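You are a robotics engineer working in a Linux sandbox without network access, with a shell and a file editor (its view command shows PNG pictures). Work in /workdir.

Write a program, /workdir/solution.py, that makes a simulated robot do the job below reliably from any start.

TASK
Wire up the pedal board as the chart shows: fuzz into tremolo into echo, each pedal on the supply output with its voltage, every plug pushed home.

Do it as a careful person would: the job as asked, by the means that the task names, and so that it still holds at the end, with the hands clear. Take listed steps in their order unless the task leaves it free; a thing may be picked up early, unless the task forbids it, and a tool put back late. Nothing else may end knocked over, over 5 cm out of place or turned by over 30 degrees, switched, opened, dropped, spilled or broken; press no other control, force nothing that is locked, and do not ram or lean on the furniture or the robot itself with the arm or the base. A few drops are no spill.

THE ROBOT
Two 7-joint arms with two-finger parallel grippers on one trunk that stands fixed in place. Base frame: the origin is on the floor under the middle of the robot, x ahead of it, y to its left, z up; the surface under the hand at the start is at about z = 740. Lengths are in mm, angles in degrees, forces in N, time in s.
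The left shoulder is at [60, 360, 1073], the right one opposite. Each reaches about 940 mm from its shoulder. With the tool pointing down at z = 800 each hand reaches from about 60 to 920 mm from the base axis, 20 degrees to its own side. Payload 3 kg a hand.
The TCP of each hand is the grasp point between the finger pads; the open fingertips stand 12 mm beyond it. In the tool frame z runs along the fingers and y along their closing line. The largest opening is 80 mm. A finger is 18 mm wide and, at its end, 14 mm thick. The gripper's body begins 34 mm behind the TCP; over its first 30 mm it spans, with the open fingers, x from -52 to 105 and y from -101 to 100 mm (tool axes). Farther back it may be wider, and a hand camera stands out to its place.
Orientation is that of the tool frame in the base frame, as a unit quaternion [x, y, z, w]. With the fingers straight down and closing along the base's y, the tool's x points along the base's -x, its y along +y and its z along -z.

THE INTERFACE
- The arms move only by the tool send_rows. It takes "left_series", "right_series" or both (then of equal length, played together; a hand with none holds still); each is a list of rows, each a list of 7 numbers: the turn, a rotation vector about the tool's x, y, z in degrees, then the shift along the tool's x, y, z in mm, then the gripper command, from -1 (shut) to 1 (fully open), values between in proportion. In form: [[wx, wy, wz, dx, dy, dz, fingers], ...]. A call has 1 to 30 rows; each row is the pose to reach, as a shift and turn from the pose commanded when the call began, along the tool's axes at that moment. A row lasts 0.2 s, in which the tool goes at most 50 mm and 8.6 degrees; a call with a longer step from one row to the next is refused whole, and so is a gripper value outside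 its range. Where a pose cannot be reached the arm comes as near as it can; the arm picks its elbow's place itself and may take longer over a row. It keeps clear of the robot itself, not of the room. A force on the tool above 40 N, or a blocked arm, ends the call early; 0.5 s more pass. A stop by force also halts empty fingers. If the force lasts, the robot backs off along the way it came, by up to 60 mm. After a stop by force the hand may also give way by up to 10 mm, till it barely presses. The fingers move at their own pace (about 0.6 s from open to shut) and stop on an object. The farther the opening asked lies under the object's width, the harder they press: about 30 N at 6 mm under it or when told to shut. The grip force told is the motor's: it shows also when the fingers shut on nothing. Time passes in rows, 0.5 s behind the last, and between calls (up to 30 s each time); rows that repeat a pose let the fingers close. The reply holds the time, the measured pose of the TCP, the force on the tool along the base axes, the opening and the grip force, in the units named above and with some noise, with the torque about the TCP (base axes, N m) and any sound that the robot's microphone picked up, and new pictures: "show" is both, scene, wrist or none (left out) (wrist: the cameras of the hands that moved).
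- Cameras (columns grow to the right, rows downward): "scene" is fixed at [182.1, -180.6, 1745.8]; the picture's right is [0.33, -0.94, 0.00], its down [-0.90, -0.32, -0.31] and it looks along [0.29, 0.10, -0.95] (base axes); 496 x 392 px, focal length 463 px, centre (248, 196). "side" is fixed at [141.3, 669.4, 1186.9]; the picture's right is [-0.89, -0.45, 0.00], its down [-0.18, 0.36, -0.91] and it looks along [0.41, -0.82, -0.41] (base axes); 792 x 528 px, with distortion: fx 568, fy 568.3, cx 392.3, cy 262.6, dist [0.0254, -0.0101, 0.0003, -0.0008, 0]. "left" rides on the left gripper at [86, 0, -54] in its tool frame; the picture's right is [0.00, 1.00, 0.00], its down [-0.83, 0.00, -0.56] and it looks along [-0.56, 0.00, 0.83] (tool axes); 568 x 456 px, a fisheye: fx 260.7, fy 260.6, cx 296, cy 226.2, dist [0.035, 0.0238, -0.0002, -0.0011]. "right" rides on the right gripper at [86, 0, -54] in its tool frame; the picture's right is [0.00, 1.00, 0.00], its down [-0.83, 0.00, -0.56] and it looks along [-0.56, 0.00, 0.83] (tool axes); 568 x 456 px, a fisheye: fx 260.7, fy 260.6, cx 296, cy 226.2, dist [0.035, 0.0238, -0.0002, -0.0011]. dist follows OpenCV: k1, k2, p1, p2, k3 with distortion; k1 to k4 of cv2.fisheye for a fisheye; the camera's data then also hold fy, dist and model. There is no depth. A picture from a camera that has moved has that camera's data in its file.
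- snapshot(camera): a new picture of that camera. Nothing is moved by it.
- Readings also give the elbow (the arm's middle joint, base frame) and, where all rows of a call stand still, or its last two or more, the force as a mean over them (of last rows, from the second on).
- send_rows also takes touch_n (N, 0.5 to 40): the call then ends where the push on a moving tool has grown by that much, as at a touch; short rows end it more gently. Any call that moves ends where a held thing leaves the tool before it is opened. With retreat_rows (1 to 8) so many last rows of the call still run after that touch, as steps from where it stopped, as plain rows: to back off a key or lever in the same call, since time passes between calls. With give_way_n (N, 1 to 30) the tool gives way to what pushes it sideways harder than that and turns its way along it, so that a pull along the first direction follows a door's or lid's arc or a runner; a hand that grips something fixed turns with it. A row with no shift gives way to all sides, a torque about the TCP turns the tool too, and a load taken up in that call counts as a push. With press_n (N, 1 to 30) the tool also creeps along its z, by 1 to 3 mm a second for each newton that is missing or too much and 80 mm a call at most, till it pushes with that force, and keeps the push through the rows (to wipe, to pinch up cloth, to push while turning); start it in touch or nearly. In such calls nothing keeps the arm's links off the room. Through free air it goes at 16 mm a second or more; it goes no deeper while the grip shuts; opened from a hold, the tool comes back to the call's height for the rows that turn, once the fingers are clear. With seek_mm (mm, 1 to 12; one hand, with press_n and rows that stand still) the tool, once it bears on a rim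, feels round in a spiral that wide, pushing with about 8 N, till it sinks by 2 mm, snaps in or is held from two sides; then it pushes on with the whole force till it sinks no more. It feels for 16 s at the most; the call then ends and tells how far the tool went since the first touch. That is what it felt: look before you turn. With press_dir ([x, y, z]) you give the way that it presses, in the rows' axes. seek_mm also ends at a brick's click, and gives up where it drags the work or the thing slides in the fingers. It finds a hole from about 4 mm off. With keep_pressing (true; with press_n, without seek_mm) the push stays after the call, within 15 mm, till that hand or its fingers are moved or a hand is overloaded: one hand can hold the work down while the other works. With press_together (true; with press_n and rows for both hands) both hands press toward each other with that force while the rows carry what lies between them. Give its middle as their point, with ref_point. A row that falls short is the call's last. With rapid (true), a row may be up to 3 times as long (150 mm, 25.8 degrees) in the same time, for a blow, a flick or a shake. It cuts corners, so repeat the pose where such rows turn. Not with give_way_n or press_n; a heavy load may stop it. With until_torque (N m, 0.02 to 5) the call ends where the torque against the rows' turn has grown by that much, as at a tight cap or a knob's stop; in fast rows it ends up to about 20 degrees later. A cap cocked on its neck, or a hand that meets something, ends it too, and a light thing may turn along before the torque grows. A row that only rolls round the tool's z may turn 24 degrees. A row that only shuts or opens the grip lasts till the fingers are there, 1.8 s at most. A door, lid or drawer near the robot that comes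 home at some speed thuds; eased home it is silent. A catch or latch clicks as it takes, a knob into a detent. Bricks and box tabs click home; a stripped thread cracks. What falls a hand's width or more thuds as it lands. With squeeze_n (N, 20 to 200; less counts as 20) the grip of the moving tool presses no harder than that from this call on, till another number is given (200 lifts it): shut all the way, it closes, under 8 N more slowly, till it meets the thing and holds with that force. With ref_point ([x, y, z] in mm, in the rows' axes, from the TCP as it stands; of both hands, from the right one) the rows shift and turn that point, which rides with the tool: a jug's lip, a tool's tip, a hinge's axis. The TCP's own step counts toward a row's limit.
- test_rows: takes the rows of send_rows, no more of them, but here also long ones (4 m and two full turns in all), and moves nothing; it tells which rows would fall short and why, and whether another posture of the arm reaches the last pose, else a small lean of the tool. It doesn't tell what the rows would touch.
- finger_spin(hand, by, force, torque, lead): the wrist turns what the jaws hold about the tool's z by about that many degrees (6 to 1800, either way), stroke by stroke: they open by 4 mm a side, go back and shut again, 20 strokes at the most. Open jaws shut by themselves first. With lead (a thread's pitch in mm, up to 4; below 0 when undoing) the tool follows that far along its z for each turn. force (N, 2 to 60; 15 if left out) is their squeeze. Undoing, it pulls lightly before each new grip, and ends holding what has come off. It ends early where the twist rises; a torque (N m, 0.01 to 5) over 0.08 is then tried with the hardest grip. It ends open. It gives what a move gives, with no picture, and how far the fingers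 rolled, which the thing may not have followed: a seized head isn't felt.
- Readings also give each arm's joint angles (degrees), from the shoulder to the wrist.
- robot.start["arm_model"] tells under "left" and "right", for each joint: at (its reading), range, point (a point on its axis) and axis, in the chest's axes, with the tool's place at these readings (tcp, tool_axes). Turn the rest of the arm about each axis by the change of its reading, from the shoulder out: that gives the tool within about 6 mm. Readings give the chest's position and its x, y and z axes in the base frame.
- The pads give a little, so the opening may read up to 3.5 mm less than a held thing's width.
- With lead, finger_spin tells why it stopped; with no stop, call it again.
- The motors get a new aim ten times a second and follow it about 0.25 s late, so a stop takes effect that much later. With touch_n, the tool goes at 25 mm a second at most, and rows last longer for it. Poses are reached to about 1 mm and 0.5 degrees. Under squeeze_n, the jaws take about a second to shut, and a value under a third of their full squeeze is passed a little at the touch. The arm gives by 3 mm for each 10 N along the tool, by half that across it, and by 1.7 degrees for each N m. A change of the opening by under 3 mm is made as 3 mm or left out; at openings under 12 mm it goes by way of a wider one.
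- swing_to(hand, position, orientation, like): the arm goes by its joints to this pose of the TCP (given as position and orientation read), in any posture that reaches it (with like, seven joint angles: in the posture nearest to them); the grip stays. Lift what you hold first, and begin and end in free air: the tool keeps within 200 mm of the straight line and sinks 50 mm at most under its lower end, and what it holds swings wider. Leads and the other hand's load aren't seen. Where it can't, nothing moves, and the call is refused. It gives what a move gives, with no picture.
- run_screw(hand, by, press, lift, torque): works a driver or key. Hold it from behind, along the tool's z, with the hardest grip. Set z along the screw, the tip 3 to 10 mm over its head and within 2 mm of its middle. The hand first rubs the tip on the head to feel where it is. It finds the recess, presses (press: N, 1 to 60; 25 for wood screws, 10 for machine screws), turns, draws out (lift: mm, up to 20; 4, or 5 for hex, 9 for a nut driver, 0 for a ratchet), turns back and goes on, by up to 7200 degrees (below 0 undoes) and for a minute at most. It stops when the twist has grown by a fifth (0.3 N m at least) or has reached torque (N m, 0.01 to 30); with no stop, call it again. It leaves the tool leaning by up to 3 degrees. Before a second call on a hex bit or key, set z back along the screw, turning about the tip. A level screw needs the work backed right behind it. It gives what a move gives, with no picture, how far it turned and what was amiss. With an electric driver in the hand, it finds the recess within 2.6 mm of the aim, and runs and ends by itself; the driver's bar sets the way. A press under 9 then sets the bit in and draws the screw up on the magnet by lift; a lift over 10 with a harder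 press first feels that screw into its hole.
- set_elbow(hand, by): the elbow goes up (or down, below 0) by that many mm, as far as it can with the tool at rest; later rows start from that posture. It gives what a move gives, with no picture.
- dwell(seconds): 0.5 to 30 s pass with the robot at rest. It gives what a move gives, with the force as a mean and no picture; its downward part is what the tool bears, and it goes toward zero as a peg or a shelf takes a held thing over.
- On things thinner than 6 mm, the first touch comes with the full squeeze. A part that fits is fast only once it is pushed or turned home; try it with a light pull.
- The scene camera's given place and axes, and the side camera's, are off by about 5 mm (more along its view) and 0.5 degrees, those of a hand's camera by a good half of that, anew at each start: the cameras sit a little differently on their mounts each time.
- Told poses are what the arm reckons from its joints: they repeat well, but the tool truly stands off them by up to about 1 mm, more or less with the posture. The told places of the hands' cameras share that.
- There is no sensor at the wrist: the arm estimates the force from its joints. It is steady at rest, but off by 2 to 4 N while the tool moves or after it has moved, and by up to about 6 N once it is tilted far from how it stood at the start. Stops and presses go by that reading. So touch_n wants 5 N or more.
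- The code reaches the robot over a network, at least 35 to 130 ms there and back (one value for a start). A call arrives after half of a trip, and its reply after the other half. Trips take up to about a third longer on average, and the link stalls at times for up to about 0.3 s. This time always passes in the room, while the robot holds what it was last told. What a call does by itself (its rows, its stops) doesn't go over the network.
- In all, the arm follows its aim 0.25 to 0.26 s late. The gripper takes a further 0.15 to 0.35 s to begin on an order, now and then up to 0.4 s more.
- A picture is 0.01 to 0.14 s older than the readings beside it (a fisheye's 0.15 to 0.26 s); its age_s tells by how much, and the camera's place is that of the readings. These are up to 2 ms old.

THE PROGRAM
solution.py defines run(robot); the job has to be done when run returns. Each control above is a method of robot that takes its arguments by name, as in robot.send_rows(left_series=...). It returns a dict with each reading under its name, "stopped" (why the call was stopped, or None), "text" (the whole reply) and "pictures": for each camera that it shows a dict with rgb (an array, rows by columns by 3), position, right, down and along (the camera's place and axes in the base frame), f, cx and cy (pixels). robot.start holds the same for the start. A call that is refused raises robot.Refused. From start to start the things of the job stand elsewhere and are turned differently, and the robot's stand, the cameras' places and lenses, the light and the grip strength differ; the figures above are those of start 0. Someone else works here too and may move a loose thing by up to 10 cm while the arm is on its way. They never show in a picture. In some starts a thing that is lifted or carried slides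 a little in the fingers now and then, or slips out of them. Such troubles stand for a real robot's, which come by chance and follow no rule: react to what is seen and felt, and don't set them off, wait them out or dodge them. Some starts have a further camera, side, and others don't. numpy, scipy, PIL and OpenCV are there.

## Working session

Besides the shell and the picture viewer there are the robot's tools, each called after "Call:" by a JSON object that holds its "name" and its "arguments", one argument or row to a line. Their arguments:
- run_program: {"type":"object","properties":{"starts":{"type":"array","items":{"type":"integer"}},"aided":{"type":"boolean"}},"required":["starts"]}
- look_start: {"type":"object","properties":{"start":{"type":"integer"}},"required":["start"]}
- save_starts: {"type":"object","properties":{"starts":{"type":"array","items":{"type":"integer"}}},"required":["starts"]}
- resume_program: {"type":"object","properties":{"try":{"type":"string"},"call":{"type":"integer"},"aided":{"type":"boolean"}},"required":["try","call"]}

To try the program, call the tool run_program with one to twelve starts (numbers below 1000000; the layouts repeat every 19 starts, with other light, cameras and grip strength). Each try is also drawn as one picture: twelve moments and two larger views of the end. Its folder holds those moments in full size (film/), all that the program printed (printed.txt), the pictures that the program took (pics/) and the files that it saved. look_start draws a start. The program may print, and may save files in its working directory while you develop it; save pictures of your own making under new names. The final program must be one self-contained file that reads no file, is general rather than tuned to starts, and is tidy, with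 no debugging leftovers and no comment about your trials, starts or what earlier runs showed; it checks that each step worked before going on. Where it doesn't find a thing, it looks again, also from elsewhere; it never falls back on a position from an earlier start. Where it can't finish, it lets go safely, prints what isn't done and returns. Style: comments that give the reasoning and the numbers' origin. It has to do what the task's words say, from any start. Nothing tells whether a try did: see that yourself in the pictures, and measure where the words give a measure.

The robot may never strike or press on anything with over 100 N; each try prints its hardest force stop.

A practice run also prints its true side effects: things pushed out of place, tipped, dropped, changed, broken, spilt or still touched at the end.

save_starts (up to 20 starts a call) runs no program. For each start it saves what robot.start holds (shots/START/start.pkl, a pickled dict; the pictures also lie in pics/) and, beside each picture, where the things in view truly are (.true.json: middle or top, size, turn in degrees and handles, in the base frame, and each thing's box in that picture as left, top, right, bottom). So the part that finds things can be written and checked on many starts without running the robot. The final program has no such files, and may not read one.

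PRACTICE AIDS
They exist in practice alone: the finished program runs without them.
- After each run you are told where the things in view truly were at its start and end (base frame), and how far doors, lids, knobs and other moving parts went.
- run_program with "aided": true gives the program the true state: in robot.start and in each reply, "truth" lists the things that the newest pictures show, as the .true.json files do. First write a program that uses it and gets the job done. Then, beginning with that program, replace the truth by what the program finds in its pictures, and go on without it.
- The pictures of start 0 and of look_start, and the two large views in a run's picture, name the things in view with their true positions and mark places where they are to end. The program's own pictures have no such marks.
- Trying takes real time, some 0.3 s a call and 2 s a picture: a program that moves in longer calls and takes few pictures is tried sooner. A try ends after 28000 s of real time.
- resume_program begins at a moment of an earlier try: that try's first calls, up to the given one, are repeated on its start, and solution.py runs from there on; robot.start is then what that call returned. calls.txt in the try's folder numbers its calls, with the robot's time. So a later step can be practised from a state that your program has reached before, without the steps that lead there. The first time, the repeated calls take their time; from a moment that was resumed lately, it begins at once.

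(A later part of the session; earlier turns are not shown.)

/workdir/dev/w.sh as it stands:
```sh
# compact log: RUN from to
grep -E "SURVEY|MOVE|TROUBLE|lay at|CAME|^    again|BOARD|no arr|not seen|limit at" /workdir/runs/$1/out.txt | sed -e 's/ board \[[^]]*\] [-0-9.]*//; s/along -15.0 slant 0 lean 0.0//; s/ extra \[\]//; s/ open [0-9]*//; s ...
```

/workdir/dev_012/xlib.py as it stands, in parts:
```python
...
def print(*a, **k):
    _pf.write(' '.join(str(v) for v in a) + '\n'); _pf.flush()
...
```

View /workdir/view/a.png

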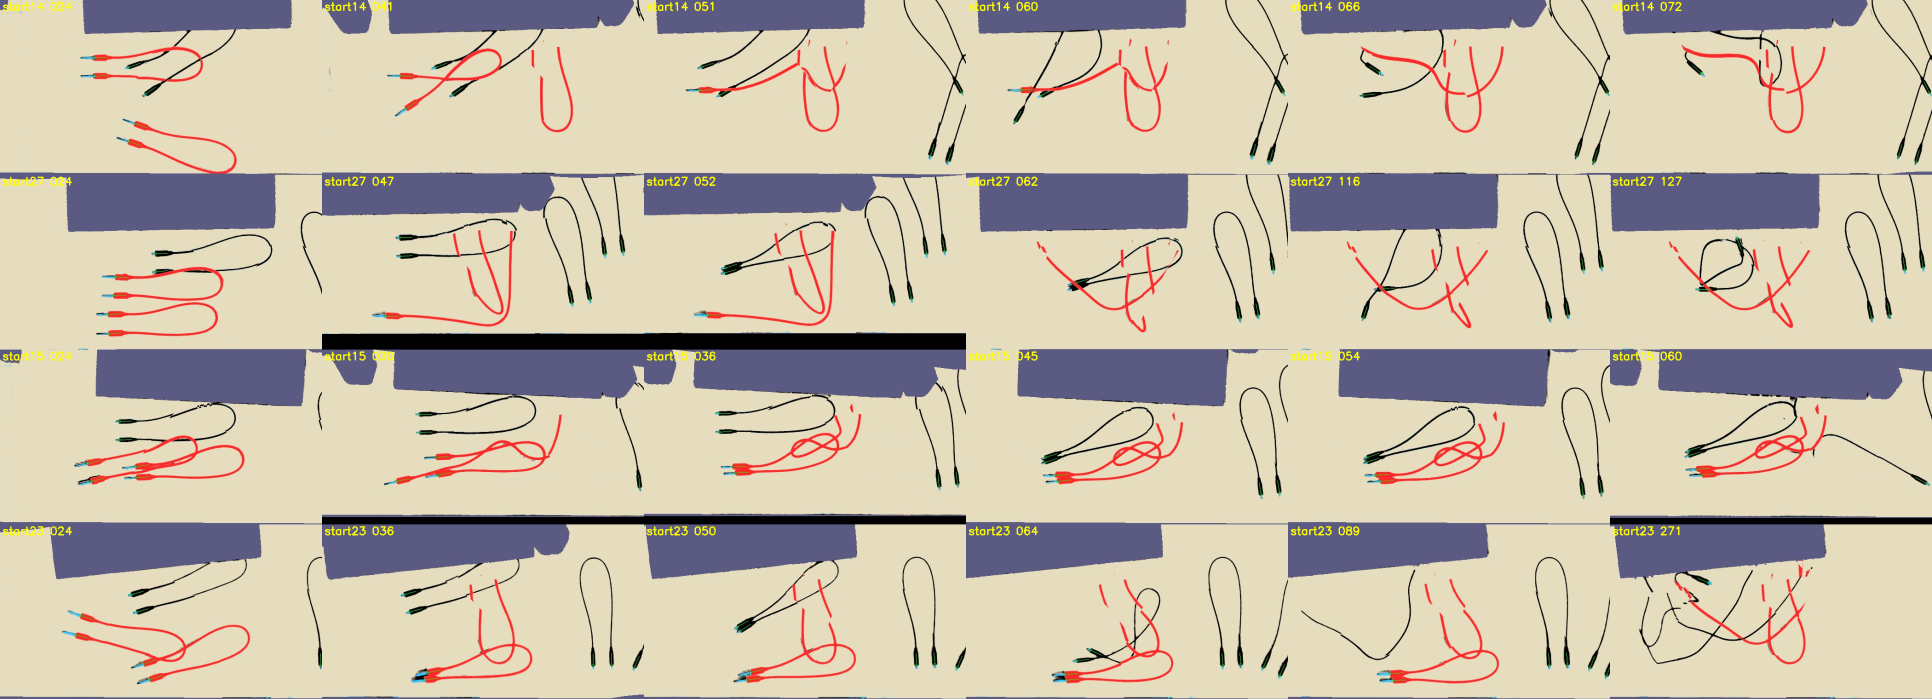

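```bash
cd /workdir && for s in 15 23; do echo == $s; sh dev/w.sh 018_start$s 1 200 200 | grep -v "^S" | sed -e 's/ cost/ c/; s/ lean 0.0//; s/power/b/; s/patch/r/; s/TROUBLE the/T/; s/ \[.*//; s/right //; s/left //; s/along/al/; s/slant/sl/' | tr -s ' ' | head -44 | tr '\n' ';' | cut -c1-2100; echo; done
```

```text
== 15
 M plug in r (-151,232,105) -> tremolo IN c 0.2 ; M plug in r (-204,207,105) -> fuzz OUT c 0.2 ; M sweep b (-56,168,92) -> fuzz 9 V c 8.4 al -13.0 sl -90 lean 20.0; M lay aside b (-144,155,111) -> fuzz 9 V c 4.7 al 4.75 sl -180 ; T fingers came down on something; M plug in b (-192,-316,-168) -> fuzz 9 V c 0.0 ; M plug in b (-177,-361,-117) -> supply 9 V c 0.4 al -15.0 sl 0 lean 10.0 ; M drag r (-172,130,96) -> tremolo OUT c 9.6 al -98.0 sl -150; M lay aside r (-262,62,114) -> tremolo OUT c 5.4 al 15.0 sl 0 ; lay at (-212,67,150); M plug in r (-223,90,112) -> tremolo OUT c 0.7 al -15.0 sl 15 ; M lay aside b (-133,153,111) -> tremolo 18 V c 10.6 al -15.0 sl -180 ; lay at (-187,132,120); M drag b (-184,141,132) -> tremolo 18 V c 8.0 al -58.0 sl -177; M plug in b (-158,108,145) -> tremolo 18 V c 0.1 ; M plug in b (-198,135,104) -> supply 18 V c 0.5 al -15.0 sl -15 ; M plug in b (-155,-395,-172) -> echo 12 V c 0.0 ; T r plug is no longer where it lay; T r plug is no longer where it lay; T r plug is no longer where it lay; T r plug is no longer where it lay; M plug in b (-151,-397,-81) -> supply 12 V c 0.4 al -15.0 sl 0 lean 10.0 ; T r plug is no longer where it lay; T r plug is no longer where it lay; T r plug is no longer where it lay; TROUBLE no loose plug is in sight and within reach; T r plug is no longer where it lay; T r plug is no longer where it lay; TROUBLE no loose plug is in sight and within reach; T r plug is no longer where it lay; TROUBLE no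 loose plug is in sight and within reach; T r plug is no longer where it lay; TROUBLE no loose plug is in sight and within reach; T r plug is no longer where it lay; TROUBLE no loose plug is in sight and within reach; T r plug is no longer where it lay; T r plug is no longer where it lay; T r plug is no longer where it lay; T r plug is no longer where it lay; TROUBLE no loose plug is in sight and within reach; T r plug is no longer where it lay; TROUBLE no loose plug is in sight and within reach;

== 23
 M plug in r (-89,180,65) -> tremolo IN c 1.0 al -15.0 sl -15 ; M plug in r (-132,186,77) -> fuzz OUT c 0.5 ; M sweep b (-55,64,100) -> fuzz 9 V c 8.4 al -13.0 sl -90 lean 20.0; M plug in b (-135,43,116) -> fuzz 9 V c 4.7 ; T fingers came down on something; M lay aside b (-126,48,115) -> fuzz 9 V c 10.6 ; lay at (-167,12,120); M drag b (-166,21,126) -> fuzz 9 V c 9.2 al -98.0 sl -163; M plug in b (-209,-14,91) -> fuzz 9 V c 0.6 al -15.0 sl 15 ; M plug in b (-109,18,56) -> supply 9 V c 0.9 al -15.0 sl -15 lean 10.0 ; T r plug is no longer where it lay; M drag r (-235,5,87) -> tremolo OUT c 9.8 al -98.0 sl -155; M plug in r (-162,-25,92) -> tremolo OUT c 1.6 ; M plug in r (-247,2,96) -> echo IN c 0.2 ; M plug in b (-251,-329,175) -> tremolo 18 V c 0.4 al -15.0 sl 0 lean 10.0 ; lay at (-219,-305,90); M plug in b (-230,-305,118) -> tremolo 18 V c 1.2 al -15.0 sl 0 lean 10.0 ; M plug in b (-259,-377,-163) -> supply 18 V c 0.9 al -15.0 sl -15 lean 10.0 ; M plug in b (-263,-419,150) -> echo 12 V c 0.4 al -15.0 sl 0 lean 10.0 ; lay at (-227,-412,29); M plug in b (-225,-411,35) -> echo 12 V c 0.8 ; CAME OUT echo 12 V; M drag b (-18,48,-63) -> echo 12 V c 10.1 al -98.0 sl 90; CAME OUT supply 18 V; CAME OUT supply 9 V; M plug in b (-78,199,-6) -> supply 9 V c 0.0 ; M lay aside b (-92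,-56,-99) -> supply 18 V c 5.5 al -15.0 sl 45 ; T fingers missed the b plug; M plug in b (-91,-49,-61) -> supply 18 V c 2.0 al -15.0 sl 0 lean 10.0 ; lay at (-106,-43,0); M plug in b (-106,-47,-6) -> supply 18 V c 0.8 ; M plug in b (-245,-284,-123) -> supply 12 V c 0.0 ; TROUBLE no loose plug is in sight and within reach; TROUBLE no loose plug is in sight and within reach; TROUBLE no loose plug is in sight and within reach; TROUBLE no loose plug is in sight and within reach; TROUBLE no loose plug is in sight and within reach; TROUBLE no loose plug is in sight and within reach; TROUBLE no loose plug is in sight and within reach; TROUBLE no loose plug is in sight and within reach; TROUBLE no loose plug is in sight and within reach; TROUBLE no loose plug is in sight and within reach; TROUBLE no loos
```

```bash
cd /workdir && python3 - <<'EOF'
import re,glob
for f in sorted(glob.glob('runs/018_*/out.txt')):
    t=open(f).read()
    for blk in t.split('  MOVE ')[1:]:
        if 'seek depth' not in blk: continue
        body=blk.split('SURVEY')[0]
        first=re.split(r'INSPECT|CAME|lay at',body)[0]
        ok=re.search(r'(seek depth|push).* 1\n',first)
        if not ok:
            h=blk.split('\n')[0]; 
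            print(f[14:16],re.sub(r'cost.*along -15.0|plug in|open.*','',h[4:]),'|',re.search(r'short (\S+)',body)[1],re.search(r'pre (.*tilt \d+)',body)[1],'j6',re.search(r'pre .*\[(.*)\]',body)[1].split()[5],'|',re.search(r'seek depth (.*)',body)[1],'|',re.findall(r'push \S+ (\S+)',first),'CAME' if 'CAME' in body else '', 'again'*body.count('    again'))
EOF
grep -h "seek depth" runs/018_*/out.txt | wc -l; grep -h -B3 "limit at" runs/018_start1[68]/out.txt | cut -c1-150
```

```text
16 right  power (-167,24,108) -> fuzz 9 V  slant 0 lean 0.0  | 0.0 [-5.1 -0.8  9. ] yaw 0 tilt 90 j6 33.3 | 2.4 off [-7.1 -0.5  1.8] 0 | []  
16  left  power (-116,78,39) -> supply 9 V  slant 0 lean 0.0  | 2.9 [-2.5 -0.3 12.3] yaw 2 tilt 91 j6 21. | 7.4 off [-2.1 -2.6  2.6] 0 | ['8.8'] CAME 
17 right  patch (-209,29,128) -> echo IN  slant 0 lean 0.0  | 1.2 [-9.2  0.1  5.9] yaw 0 tilt 95 j6 38.3 | 11.9 off [-18.1  -0.6  -8.1] 0 | ['-17.0', '-16.4', '-15.7'] CAME 
22 right  power (-96,-373,-70) -> supply 12 V  slant 0 lean 10.0  | 0.2 [-2.4 -0.7 11.7] yaw -1 tilt 90 j6 50.1 | 2.1 off [-7.4  0.3  0.5] 0 | []  
22  right  power (-106,-264,-3) -> supply 12 V  slant 0 lean 10.0  | -0.2 [-3.9 -1.6 12.2] yaw 0 tilt 90 j6 49.3 | 0.8 off [-8.7  0.4  0.3] 0 | []  
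23 right  power (-251,-329,175) -> tremolo 18 V  slant 0 lean 10.0  | -0.9 [-3.5  1.2  9.7] yaw -2 tilt 91 j6 6.5 | 1.3 off [-8.2 -0.5 -0.7] 0 | []  
23  right  power (-263,-419,150) -> echo 12 V  slant 0 lean 10.0  | 0.3 [-3.1  1.6 10.8] yaw -1 tilt 90 j6 17.5 | 1.5 off [-8.  -0.2  1.7] 0 | []  
23  right  power (-225,-411,35) -> echo 12 V  slant 0 lean 0.0  | -0.3 [-1.7  1.1  3.7] yaw 19 tilt 74 j6 32.7 | 3.9 off [-5.6  0.2  1.1] 0 | ['-4.9', '-5.0', '-5.0'] CAME 
23  left  power (-91,-49,-61) -> supply 18 V  slant 0 lean 10.0  | 0.5 [-3.2 -0.2 10.5] yaw -53 tilt 83 j6 11.7 | -1.6 off [-11.1  -1.8  -0.2] 0 | []  
26 right  power (-109,-24,112) -> fuzz 9 V  slant 15 lean 0.0  | 1.2 [-5.6  0.2  8.1] yaw -35 tilt 100 j6 28.8 | -0.5 off [-10.   -1.   -8.8] 0 | []  
26 right  patch (-192,24,94) -> echo IN  slant 0 lean 0.0  | 0.8 [-12.7   0.4   8.5] yaw 2 tilt 90 j6 35.1 | 16.8 off [-13.2  -1.5  -0.4] 0 | ['-10.2', '-2.0', '-0.9']  againagainagainagainagain
27 right  power (-195,69,159) -> fuzz 9 V  slant 0 lean 0.0  | 0.5 [-1.8 -0.   5.4] yaw 33 tilt 72 j6 20.9 | 3.5 off [-6.   0.1  2.1] 0 | ['-4.6', '-4.2', '-4.0'] CAME 
27 right  power (-100,-73,-14) -> fuzz 9 V  slant 0 lean 0.0  | 0.7 [-0.2 -0.2  6.8] yaw 5 tilt 102 j6 21.3 | 5.2 off [-4.3 -3.8 -6.2] 0 | ['-4.1', '-4.1', '-4.1'] CAME 
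27  right  power (-38,-43,16) -> fuzz 9 V  slant -15 lean 10.0  | 0.3 [ 0.2 -0.4  8.6] yaw -3 tilt 82 j6 8. | 2.4 off [-7.1  0.7  0.9] 0 | []  
27  right  power (-106,98,34) -> fuzz 9 V  slant 0 lean 0.0  | 1.2 [ 0.4 -0.2  8.2] yaw 60 tilt 81 j6 21.5 | 6.2 off [-3.3  0.3 -0.1] 0 | ['-2.3', '-1.8', '-1.4']  again
31 right  power (-270,-440,-178) -> echo 12 V  slant -15 lean 10.0  | 0.3 [-3.2 -0.7 10.7] yaw -1 tilt 90 j6 24.8 | 0.9 off [-8.6 -1.3 -0.6] 0 | []  
121
    option power (-169,61,115) supply 9 V 8.1 lay aside 13.2
    option power (-161,68,113) supply 9 V 9.6 drag 9.2
  MOVE 578 right drag power (-161,67,114) -> fuzz 9 V cost 8.7 along -118.0 slant -160 lean 0.0 open 16 [-109.3 -118.3    0. ]
      call 192 send_rows t 587.6  | stopped in row 1 (right hand): the force on the tool passed its limit at 40 N (the readings are from after the sto
--
    no arrival left [-1.7  2.  10.5] -1 [ 9.3 63.3 -2.  59.3 -1.5 32.1  8.6] [ 8.5 64.9 -0.4 57.5 -5.5 32.9 11.9]
      swung [ 8.8 56.6 -0.7 59.8 -4.7 38.8 11.2]
      call 10 send_rows t 19.3  | stopped in row 4 (left hand): the force on the tool passed its limit at 40 N (the readings are from after the stop);
  TROUBLE the left hand did not arrive: stopped in row 4 (left hand): the force on the tool passed its limit at 40 N (the readings are from after the 
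```

```bash
cd /workdir/dev; wc -l p*.py dev*.py; cat p1_base.py
```

```text
  471 p1_base.py
  284 p2_see.py
  282 p3_plan.py
  485 p4_job.py
   29 devjob.py
   23 devlog.py
   12 devres.py
 1586 total
"""Wire up the pedal board: fuzz into tremolo into echo, each pedal on its own supply voltage."""
import contextlib
import itertools
from dataclasses import dataclass, replace

import cv2
import numpy as np
from scipy import ndimage
from scipy.optimize import least_squares
from scipy.spatial.distance import cdist
from scipy.spatial.transform import Rotation

# ---------------------------------------------------------------------------------------------
# Dimensions, in mm and degrees, measured in rectified hand-camera pictures.
# Board coordinates: a runs from the jack faces into the board, b along them to the left, and
# heights count from the table.
# ---------------------------------------------------------------------------------------------
UP = np.array([0.0, 0.0, 1.0])
TABLE_Z = 740.0                 # as given; the pictures and a touch of the fingers refine it

BOXES = {"supply": 165.0, "echo": 55.0, "fuzz": -55.0, "tremolo": -165.0}    # b of their middles
BOX_HUES = {"echo": 170.0, "fuzz": 24.0, "tremolo": 272.0}                   # teal, orange, purple
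BOX_WIDTH, BOX_DEPTH, BOX_TOP = 94.0, 120.0, 66.0
PLATE = (-3.0, 131.0, -222.0, 222.0)    # the plate under the boxes: a from, a to, b from, b to
KNOB_FRONT, KNOB_TOP = 26.0, 80.0
JACK_HEIGHT = 40.0
# Each jack by its printed label: b of its middle and the radius of its white ring.
JACKS = {
    "supply 9 V": (197.0, 7.8), "supply 12 V": (165.0, 7.8), "supply 18 V": (133.0, 7.8),
    "echo IN": (86.0, 9.3), "echo 12 V": (55.0, 7.8), "echo OUT": (24.0, 9.3),
    "fuzz IN": (-24.0, 9.3), "fuzz 9 V": (-55.0, 7.8), "fuzz OUT": (-86.0, 9.3),
    "tremolo IN": (-134.0, 9.3), "tremolo 18 V": (-165.0, 7.8), "tremolo OUT": (-196.0, 9.3),
}
HOLE_RADIUS = 3.5
SEAT = -1.0     # a of the front of a handle that is home: the ring's thickness

FINGERTIP = 12.5                # beyond the TCP
FINGER_HALF_WIDTH = 9.0
FINGER_THICKNESS = 14.0
HOVER = 102.0                   # with the TCP this high, the whole hand clears the knobs


class Trouble(Exception):
    """A step did not work out; the message says which."""


def unit(heading):
    angle = np.radians(heading)
    return np.stack([np.cos(angle), np.sin(angle), np.zeros_like(angle)], -1)


def heading_of(vector):
    return float(np.degrees(np.arctan2(vector[1], vector[0])))


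def wrapped(angle):
    return (angle + 180.0) % 360.0 - 180.0


def tool_axes(heading, lean=0.0):
    """The tool's axes as columns. The hand camera is behind the fingers and looks along
    `heading`; with a `lean` the fingers point that much forward of straight down."""
    return Rotation.from_euler("yz", [180.0 - lean, heading], degrees=True).as_matrix()


# ---------------------------------------------------------------------------------------------
# Pictures
# ---------------------------------------------------------------------------------------------
class View:
    """A hand camera's picture. `mount` corrects the told camera pose: a shift along the
    camera's own axes and a turn about them."""

    RIM = 1.03      # rad off the axis; the lens's dark rim begins a little farther out

    def __init__(self, picture, mount, hand=()):
        self.picture = picture
        self.hand = hand        # point sets of the hand's parts that are in the picture too
        self.rgb = picture["rgb"]
        told = np.array([picture["right"], picture["down"], picture["along"]], float)
        self.position = np.asarray(picture["position"], float) + mount[:3] @ told
        self.axes = Rotation.from_rotvec(mount[3:], degrees=True).as_matrix() @ told

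    def pixels(self, points):
        """Columns and rows of points in the base frame, by OpenCV's fisheye model."""
        picture = self.picture
        local = (np.asarray(points, float) - self.position) @ self.axes.T
        off_axis = np.hypot(local[..., 0], local[..., 1]) + 1e-9
        angle = np.arctan2(off_axis, local[..., 2])
        scale = angle * np.polyval([*picture["dist"][::-1], 1.0], angle ** 2) / off_axis
        return np.stack([picture["cx"] + picture["f"] * scale * local[..., 0],
                         picture["cy"] + picture["fy"] * scale * local[..., 1]], -1)

    def sample(self, points, image):
        """The values of `image`, which has the picture's size, at a 2-D array of points."""
        where = self.pixels(points).astype(np.float32)
        return cv2.remap(image, where[..., 0], where[..., 1], cv2.INTER_LINEAR)

    def open_pixels(self, solids):
        """1 where the picture shows neither the lens's rim, the hand nor one of the `solids`."""
        picture = self.picture
        mask = np.zeros(self.rgb.shape[:2], np.uint8)
        rim = picture["f"] * self.RIM * np.polyval([*picture["dist"][::-1], 1.0], self.RIM ** 2)
        cv2.circle(mask, (round(picture["cx"]), round(picture["cy"])), round(rim), 1, -1)
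        for parts, margin in ((self.hand, 14), (solids, 3)):
            for points in parts:
                outline = cv2.convexHull(self.pixels(points).round().astype(np.int32))
                cv2.fillConvexPoly(mask, outline, 0)
                cv2.polylines(mask, [outline], True, 0, margin)
        return mask.astype(np.float32)

    def hues(self):
        return cv2.cvtColor(self.rgb.astype(np.float32) / 255.0, cv2.COLOR_RGB2HSV)

    def whiteness(self):
        """The weakest colour channel: high on the rings, low on all four boxes."""
        return self.rgb.min(axis=2).astype(np.float32)


# ---------------------------------------------------------------------------------------------
# The board
# ---------------------------------------------------------------------------------------------
@dataclass
class Board:
    origin: np.ndarray      # on the table, under the middle of the row of jack faces
    heading: float          # the way that plugs go in

    def point(self, a, b, height=0.0):
        a, b, height = (np.asarray(v, float)[..., None] for v in (a, b, height))
        return self.origin + a * unit(self.heading) + b * unit(self.heading + 90.0) + height * UP

    def coordinates(self, points):
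        offset = np.asarray(points, float) - self.origin
        return offset @ unit(self.heading), offset @ unit(self.heading + 90.0), offset[..., 2]

    def jack(self, name):
        return self.point(0.0, JACKS[name][0], JACK_HEIGHT)


def board_by_colour(view):
    """The board to within some 20 mm, from the teal, orange and purple boxes in their order.
    The chart has the same colours, but it stands higher, so its spacing doesn't fit."""
    cell = 5.0
    x, y = np.meshgrid(np.arange(250.0, 1100.0, cell), np.arange(-650.0, 650.0, cell), indexing="ij")
    halfway_up = np.stack([x, y, np.full_like(x, TABLE_Z + 43.0)], -1)
    hue, saturation, value = np.moveaxis(view.hues(), 2, 0)
    covers = {}
    for name, box_hue in BOX_HUES.items():
        # The table's wood has nearly the orange's hue, but half its saturation.
        least, spread = (0.68, 12.0) if name == "fuzz" else (0.3, 25.0)
        mask = (abs(wrapped(hue - box_hue)) < spread) & (saturation > least) & (value > 0.1)
        cover = view.sample(halfway_up, mask.astype(np.float32))
        covers[name] = ndimage.uniform_filter(cover, (BOX_DEPTH / cell + 4, BOX_WIDTH / cell))
    best, board = 0.0, None
    for heading in np.arange(-45.0, 45.1, 1.5):
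        score = sum(ndimage.shift(cover, -BOXES[name] * unit(heading + 90.0)[:2] / cell, order=1)
                    for name, cover in covers.items())
        cell_at = np.unravel_index(score.argmax(), score.shape)
        if score[cell_at] > best:
            middle = np.array([x[cell_at], y[cell_at], TABLE_Z])
            best, board = score[cell_at], Board(middle - BOX_DEPTH / 2 * unit(heading), heading)
    return board if best > 1.2 else None    # of 3 for three boxes that are colour all over


def board_by_rings(view, rough):
    """The board to within 2 mm: the pose near `rough` that puts most white rings where seen.
    A jack with a plug in it simply adds nothing."""
    white = cv2.GaussianBlur(view.whiteness(), (0, 0), 0.7)
    turn = np.radians(np.arange(0, 360, 60))
    jack_b, radius = np.array(list(JACKS.values())).T[:, :, None]
    # Per jack: six points on the ring, six just outside it and its middle.
    radii = np.concatenate([np.tile((radius + HOLE_RADIUS) / 2, 6), np.tile(radius + 3.0, 6), 0 * radius], 1)
    turn = np.r_[turn, turn, 0.0]
    shifts = np.array([[x, y, 0.0] for x in np.arange(-36, 37, 2.0) for y in np.arange(-36, 37, 2.0)])
    best, board = 0.0, rough
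    for heading in rough.heading + np.arange(-8.0, 8.1, 0.75):
        pattern = Board(rough.origin, heading).point(0.0, jack_b + radii * np.cos(turn),
                                                     JACK_HEIGHT + radii * np.sin(turn))
        seen = view.sample(shifts[:, None] + pattern.reshape(-1, 3), white).reshape(len(shifts), 12, 13)
        ring = np.sort(seen[..., :6], axis=2)[..., :3].mean(2)
        contrast = ring - np.maximum(seen[..., 6:12].mean(2), seen[..., 12])
        score = np.clip(contrast, 0, None).sum(1)
        if score.max() > best:
            best, board = score.max(), Board(rough.origin + shifts[score.argmax()], heading)
    return board


def find_rings(view, board, reach):
    """The pixels of all free jacks that are seen within `reach` mm of where `board` has them."""
    per_mm, half = 3.0, 11.0
    white = view.whiteness()
    span = np.arange(-round(half * per_mm), round(half * per_mm) + 1) / per_mm
    distance = np.hypot(span[:, None], span)
    span = np.arange(-round((half + reach) * per_mm), round((half + reach) * per_mm) + 1) / per_mm
    found = {}
    for name, (b, radius) in JACKS.items():
        face = board.point(0.0, b + span[None, :], JACK_HEIGHT + span[:, None])
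        size = np.linalg.norm(view.pixels(board.point(0.0, b + np.array([1, 0]), JACK_HEIGHT + np.array([0, 1])))
                              - view.pixels(board.jack(name)), axis=1).min()
        if size < 0.55:     # px per mm: any smaller and the hole blurs away
            continue
        ring = ((distance > HOLE_RADIUS) & (distance < radius)).astype(np.float32)
        ring = cv2.GaussianBlur(ring, (0, 0), 0.8 * per_mm / size)
        match = cv2.matchTemplate(view.sample(face, white), ring, cv2.TM_CCOEFF_NORMED)
        row, column = np.unravel_index(match.argmax(), match.shape)
        if match[row, column] < 0.88 or not (0 < row < len(match) - 1 and 0 < column < len(match) - 1):
            continue
        height = (row + peak_offset(match[row - 1:row + 2, column]) - len(match) // 2) / per_mm
        along = (column + peak_offset(match[row, column - 1:column + 2]) - len(match) // 2) / per_mm
        found[name] = view.pixels(board.point(0.0, b + along, JACK_HEIGHT + height))
    return found


def peak_offset(three):
    """Where a parabola through three values peaks, from the middle one."""
    return 0.5 * (three[0] - three[2]) / min(three[0] - 2 * three[1] + three[2], -1e-9)


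def fit_board(pictures, board, mount, calibrate=False):
    """The board's pose that best explains the rings in the pictures, and with `calibrate` the
    camera's mount too. Gives both, and for each picture the jacks that were seen in it."""
    def unpack(values):
        return Board(values[:3], values[3]), (values[4:] if calibrate else mount)

    def misses(values):
        trial, trial_mount = unpack(values)
        views = [View(picture, trial_mount) for picture in pictures]
        parts = [(view.pixels([trial.jack(name) for name in seen]) - list(seen.values())).ravel()
                 for view, seen in zip(views, rings) if seen]
        if not calibrate:       # the board stays on the table, and one ring alone can't turn it
            return np.concatenate([*parts, (values[2:] - first[2:]) * [10.0, 0.1]])
        # A ring is seen to about 0.3 px; the mount is told to about 3 mm and 0.3 degrees.
        return np.concatenate([*parts, trial_mount * np.repeat([0.1, 1.0], 3),
                               np.full(4, 0.7 * (values[2] - TABLE_Z))])

    first = values = np.r_[board.origin, board.heading, mount if calibrate else []]
    for reach in (9.0, 3.0):
        board, mount = unpack(values)
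        rings = [find_rings(View(picture, mount), board, reach) for picture in pictures]
        if not any(rings):
            break
        values = least_squares(misses, values, loss="soft_l1", f_scale=0.4).x
    return *unpack(values), [set(seen) for seen in rings]


def table_edge(views, board):
    """The table's front edge as a point and the heading that leads inward from it: the line
    before the board across which the pictures darken most, all along it."""
    best, edge = -np.inf, None
    out, along = np.meshgrid(np.arange(-480.0, -120.0), np.arange(-300.0, 301.0, 10.0), indexing="ij")
    pictures = [(view, np.log(view.rgb[..., 1] + np.float32(10.0)), view.open_pixels([])) for view in views]
    for heading in board.heading + np.arange(-20.0, 20.1, 0.5):
        trial = Board(board.origin, heading)
        points = trial.point(out, along)
        total, count = 0.0, 10.0
        for view, green, free in pictures:
            seen = ndimage.minimum_filter1d(view.sample(points, free), 25, axis=0) > 0.99
            # Cords are darker than the wood on both sides: closing wipes them out.
            wood = ndimage.grey_closing(view.sample(points, green), (15, 1))
            rise = np.clip(ndimage.gaussian_filter1d(wood, 2.0, axis=0, order=1), -0.05, 0.05)
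            total, count = total + (rise * seen).sum(1), count + seen.sum(1)
        score = total / count
        if score.max() > best:
            best, edge = score.max(), Board(trial.point(out[score.argmax(), 0], 0.0), heading)
    return edge


# ---------------------------------------------------------------------------------------------
# The arms
# ---------------------------------------------------------------------------------------------
class Arm:
    """One arm. Its poses are a TCP position, a heading and a lean (see `tool_axes`)."""

    def __init__(self, robot, readings, side):
        self.robot, self.readings, self.side = robot, readings, side
        self.sign = 1.0 if side == "left" else -1.0
        self.model = robot.start["arm_model"][side]
        self.chest = np.array(robot.start["chest position"], float)
        self.shoulder = self.chest + self.model["point"][0]
        self.opening = 80.0         # as last asked for
        self.snaps = 0              # heard so far: a plug snaps as it goes home
        self.mount = np.zeros(6)    # see View
        self.table = TABLE_Z        # as this arm measures it: the two differ by about 1 mm

    def reading(self, name):
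        return np.array(self.readings[f"{self.side}_{name}"], float)

    @property
    def position(self):
        return self.reading("position")

    @property
    def axes(self):
        return Rotation.from_quat(self.reading("orientation")).as_matrix()

    @property
    def heading(self):
        """Counted on from zero the way the wrist has turned, so it may pass 180 degrees."""
        by_wrist = heading_of(self.position - self.shoulder) + self.sign * self.reading("joint angles")[6]
        return by_wrist + wrapped(heading_of(self.axes[:, 1]) - 90.0 - by_wrist)

    @property
    def lean(self):
        fingers = self.axes[:, 2]
        return float(np.degrees(np.arctan2(fingers @ unit(self.heading), -fingers[2])))

    def wrist_heading(self, position, heading):
        """Of the headings a full turn apart, the one nearest the middle of the wrist's range."""
        middle = heading_of(position - self.shoulder) + self.sign * np.mean(self.model["range"][6])
        return middle + wrapped(heading - middle)

    def kinematics(self, angles):
        """The TCP, the tool's axes and the Jacobian (per radian) at these joint angles."""
        model = self.model
        turns = Rotation.from_rotvec(np.array(model["axis"]) * (angles - model["at"])[:, None],
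                                     degrees=True).as_matrix()
        turned, shift, points, axes = np.eye(3), self.chest, [], []
        for turn, point, axis in zip(turns, model["point"], model["axis"]):
            points.append(turned @ point + shift)
            axes.append(turned @ axis)
            turned = turned @ turn
            shift = points[-1] - turned @ point
        tcp = turned @ model["tcp"] + shift
        jacobian = np.hstack([np.cross(axes, tcp - points), axes]).T
        return tcp, turned @ np.array(model["tool_axes"]).T, jacobian

    def posture(self, position, heading, lean):
        """Joint angles for the pose with the elbow as high as the joints' ranges let it be,
        or None. The elbow keeps 45 degrees of bend, as a straight arm feels forces poorly."""
        low, high = (np.array(self.model["range"]) + [6.0, -6.0]).T
        low[3] = 45.0
        bearing = heading_of(position - self.shoulder)
        wrist = self.sign * (self.wrist_heading(position, heading) - bearing)
        angles = np.clip([-self.sign * bearing, 25.0, 0.0, 120.0, 0.0, 35.0, wrist], low, high)
        axes, weights = tool_axes(heading, lean), np.repeat([0.003, 1.0], 3)
        for _ in range(40):
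            tcp, tool, jacobian = self.kinematics(angles)
            miss = np.r_[position - tcp, Rotation.from_matrix(axes @ tool.T).as_rotvec()] * weights
            if np.linalg.norm(miss) < 0.002:
                return angles
            jacobian = jacobian * weights[:, None]
            free = np.array([1.0, 1.0, 0.2, 1.0, 1.0, 1.0, 1.0])
            for _ in range(2):      # the second time without the joints that are at their ends
                reduced = jacobian * free
                step = free * np.degrees(reduced.T @ np.linalg.solve(reduced @ reduced.T + 1e-4 * np.eye(6), miss))
                free = free * ~((angles <= low) & (step < 0) | (angles >= high) & (step > 0))
            angles = np.clip(angles + step * min(1.0, 20.0 / max(abs(step).max(), 1e-9)), low, high)
        return None

    def call(self, control, **arguments):
        try:
            reply = getattr(self.robot, control)(**arguments)
        except self.robot.Refused as refusal:
            raise Trouble(f"{control} was refused: {refusal}") from refusal
        self.readings.update(reply)
        self.snaps += "snap" in str(reply.get("heard"))
        return reply

    def rows(self, poses, **options):
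        """Play poses (position, axes), one a row."""
        position, axes = self.position, self.axes
        fingers = self.opening / 40.0 - 1.0
        series = [[*Rotation.from_matrix(axes.T @ turn).as_rotvec(degrees=True).tolist(),
                   *(axes.T @ (point - position)).tolist(), fingers] for point, turn in poses]
        return self.call("send_rows", **{f"{self.side}_series": series}, **options)

    def roughly_reaches(self, positions, headings, slack=0.0):
        """A quick test for many low poses. It is on the safe side of what `posture` finds for an
        upright hand, and with a `slack` of 1 on the other side, for any lean used here."""
        x, y = (positions - self.shoulder)[..., :2].T
        wrist = wrapped(headings - np.degrees(np.arctan2(y, x)) - self.sign * np.mean(self.model["range"][6]))
        return (abs(np.hypot(x, y) - 542.0) < 222.0 + 130.0 * slack) & (abs(wrist) < 145.0 + 20.0 * slack)

    def reaches(self, position, heading, lean):
        """Whether the hand can get to the pose from above, without the elbow far to one side."""
        if not self.roughly_reaches(position, heading, slack=1.0):
            return False
        for z in {position[2], max(position[2], self.table + HOVER)}:
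            angles = self.posture(np.r_[position[:2], z], heading, lean)
            if angles is None or abs(angles[2]) > 35.0:
                return False
        return True

    def move(self, position=None, heading=None, lean=None, pace=40.0, rest=0, **options):
        """Go straight to a pose at `pace` mm a row, then stand for `rest` rows. A `heading`
        is taken as it is, so that it also sets which way round the wrist turns."""
        start = np.r_[self.position, self.heading, self.lean]
        goal = np.r_[start[:3] if position is None else position,
                     start[3] if heading is None else heading, start[4] if lean is None else lean]
        turn_pace = np.clip(pace / 5.0, 2.0, 7.5)
        count = int(max(1, np.ceil(np.linalg.norm((goal - start)[:3]) / pace),
                        np.ceil(np.linalg.norm((goal - start)[3:]) / turn_pace)))
        steps = np.linspace(start, goal, count + 1)
        # The way bends round the shoulder, so as to come no nearer to it than its ends are.
        outward = steps[:, :2] - self.shoulder[:2]
        radii = np.linalg.norm(outward, axis=1, keepdims=True)
        steps[:, :2] += outward * np.clip(min(radii[0], radii[-1], 340.0) / radii - 1.0, 0.0, 0.2)
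        poses = [(step[:3], tool_axes(*step[3:])) for step in steps[1:]]
        show = options.pop("show", None)
        while len(poses) > 22:      # a call then turns less than half a turn
            reply = self.rows(poses[:20], **options)
            if reply["stopped"]:
                return reply
            poses = poses[20:]
        return self.rows(poses + poses[-1:] * rest, **options, **({"show": show} if show else {}))

    def go(self, position, heading=None, lean=None, **options):
        """A move that has to arrive."""
        axes = tool_axes(self.heading if heading is None else heading, self.lean if lean is None else lean)
        reply = self.move(position, heading, lean, **options)
        if (np.linalg.norm(self.position - position) > 4.0
                or Rotation.from_matrix(axes.T @ self.axes).magnitude() > np.radians(3.0)):
            raise Trouble(f"the {self.side} hand did not arrive: {reply['stopped'] or 'out of reach'}")
        return reply

    def rise(self, height=HOVER):
        if self.position[2] < self.table + height - 3.0:
            self.move(np.r_[self.position[:2], self.table + height], pace=25.0)

    def travel(self, position, heading, lean=0.0, **options):
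        """Go to a pose above everything, by a way above everything."""
        heading = self.wrist_heading(position, heading)
        self.rise()
        try:
            return self.go(position, heading, lean, **options)
        except Trouble:
            dbg('    no arrival', self.side, self.position - position, round(self.heading - heading), self.reading("joint angles"), self.posture(position, heading, lean))
            if self.holding():
                raise
            self.swing(position, heading, lean)
            return self.go(position, heading, lean, **options)

    def swing(self, position, heading, lean):
        """Take the upright posture above a place. The hand may sink by 50 mm on the way."""
        self.rise(190.0)
        position = np.r_[position[:2], max(position[2], self.table + 190.0)]
        wanted = self.posture(position, heading, lean)
        if wanted is not None:
            with contextlib.suppress(Trouble):
                self.call("swing_to", hand=self.side, position=position.tolist(), like=wanted.tolist(),
                          orientation=Rotation.from_matrix(tool_axes(heading, lean)).as_quat().tolist())
        dbg('      swung', self.reading("joint angles"))

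    def raise_elbow(self):
        """The arm lets its elbow drift sideways from move to move, which costs the wrist range."""
        wanted = self.posture(self.position, self.heading, self.lean)
        if wanted is not None and abs(self.reading("joint angles")[2] - wanted[2]) > 30.0:
            self.swing(self.position, self.heading, self.lean)

    def park(self):
        """Out to this arm's own side, where the other one has the table to itself."""
        self.rise(180.0)
        self.move(np.array([380.0, self.sign * 620.0, self.table + 310.0]), 0.0, 0.0)
        self.raise_elbow()

    def fingers(self, opening, rows=4, **options):
        """Open to that width, or shut for 0; the rows give the fingers their second."""
        self.opening = opening
        return self.rows([(self.position, self.axes)] * rows, **options)

    def holding(self):
        return self.opening == 0.0 and self.reading("opening") > 2.0

    def look(self, position, heading, lean=0.0):
        """Travel to a pose and take a picture. A picture is up to 0.26 s older than the camera
        pose told with it, hence the rest."""
        reply = self.travel(position, heading, lean, pace=22.0 if self.holding() else 40.0, rest=3, show="wrist")
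        if self.side not in reply["pictures"]:
            reply = self.call("snapshot", camera=self.side)
        hand = [lattice(*part, step=10.0) @ self.axes.T + self.position
                for part in hand_parts(self.reading("opening"))[:5]]
        return View(reply["pictures"][self.side], self.mount, hand)
```

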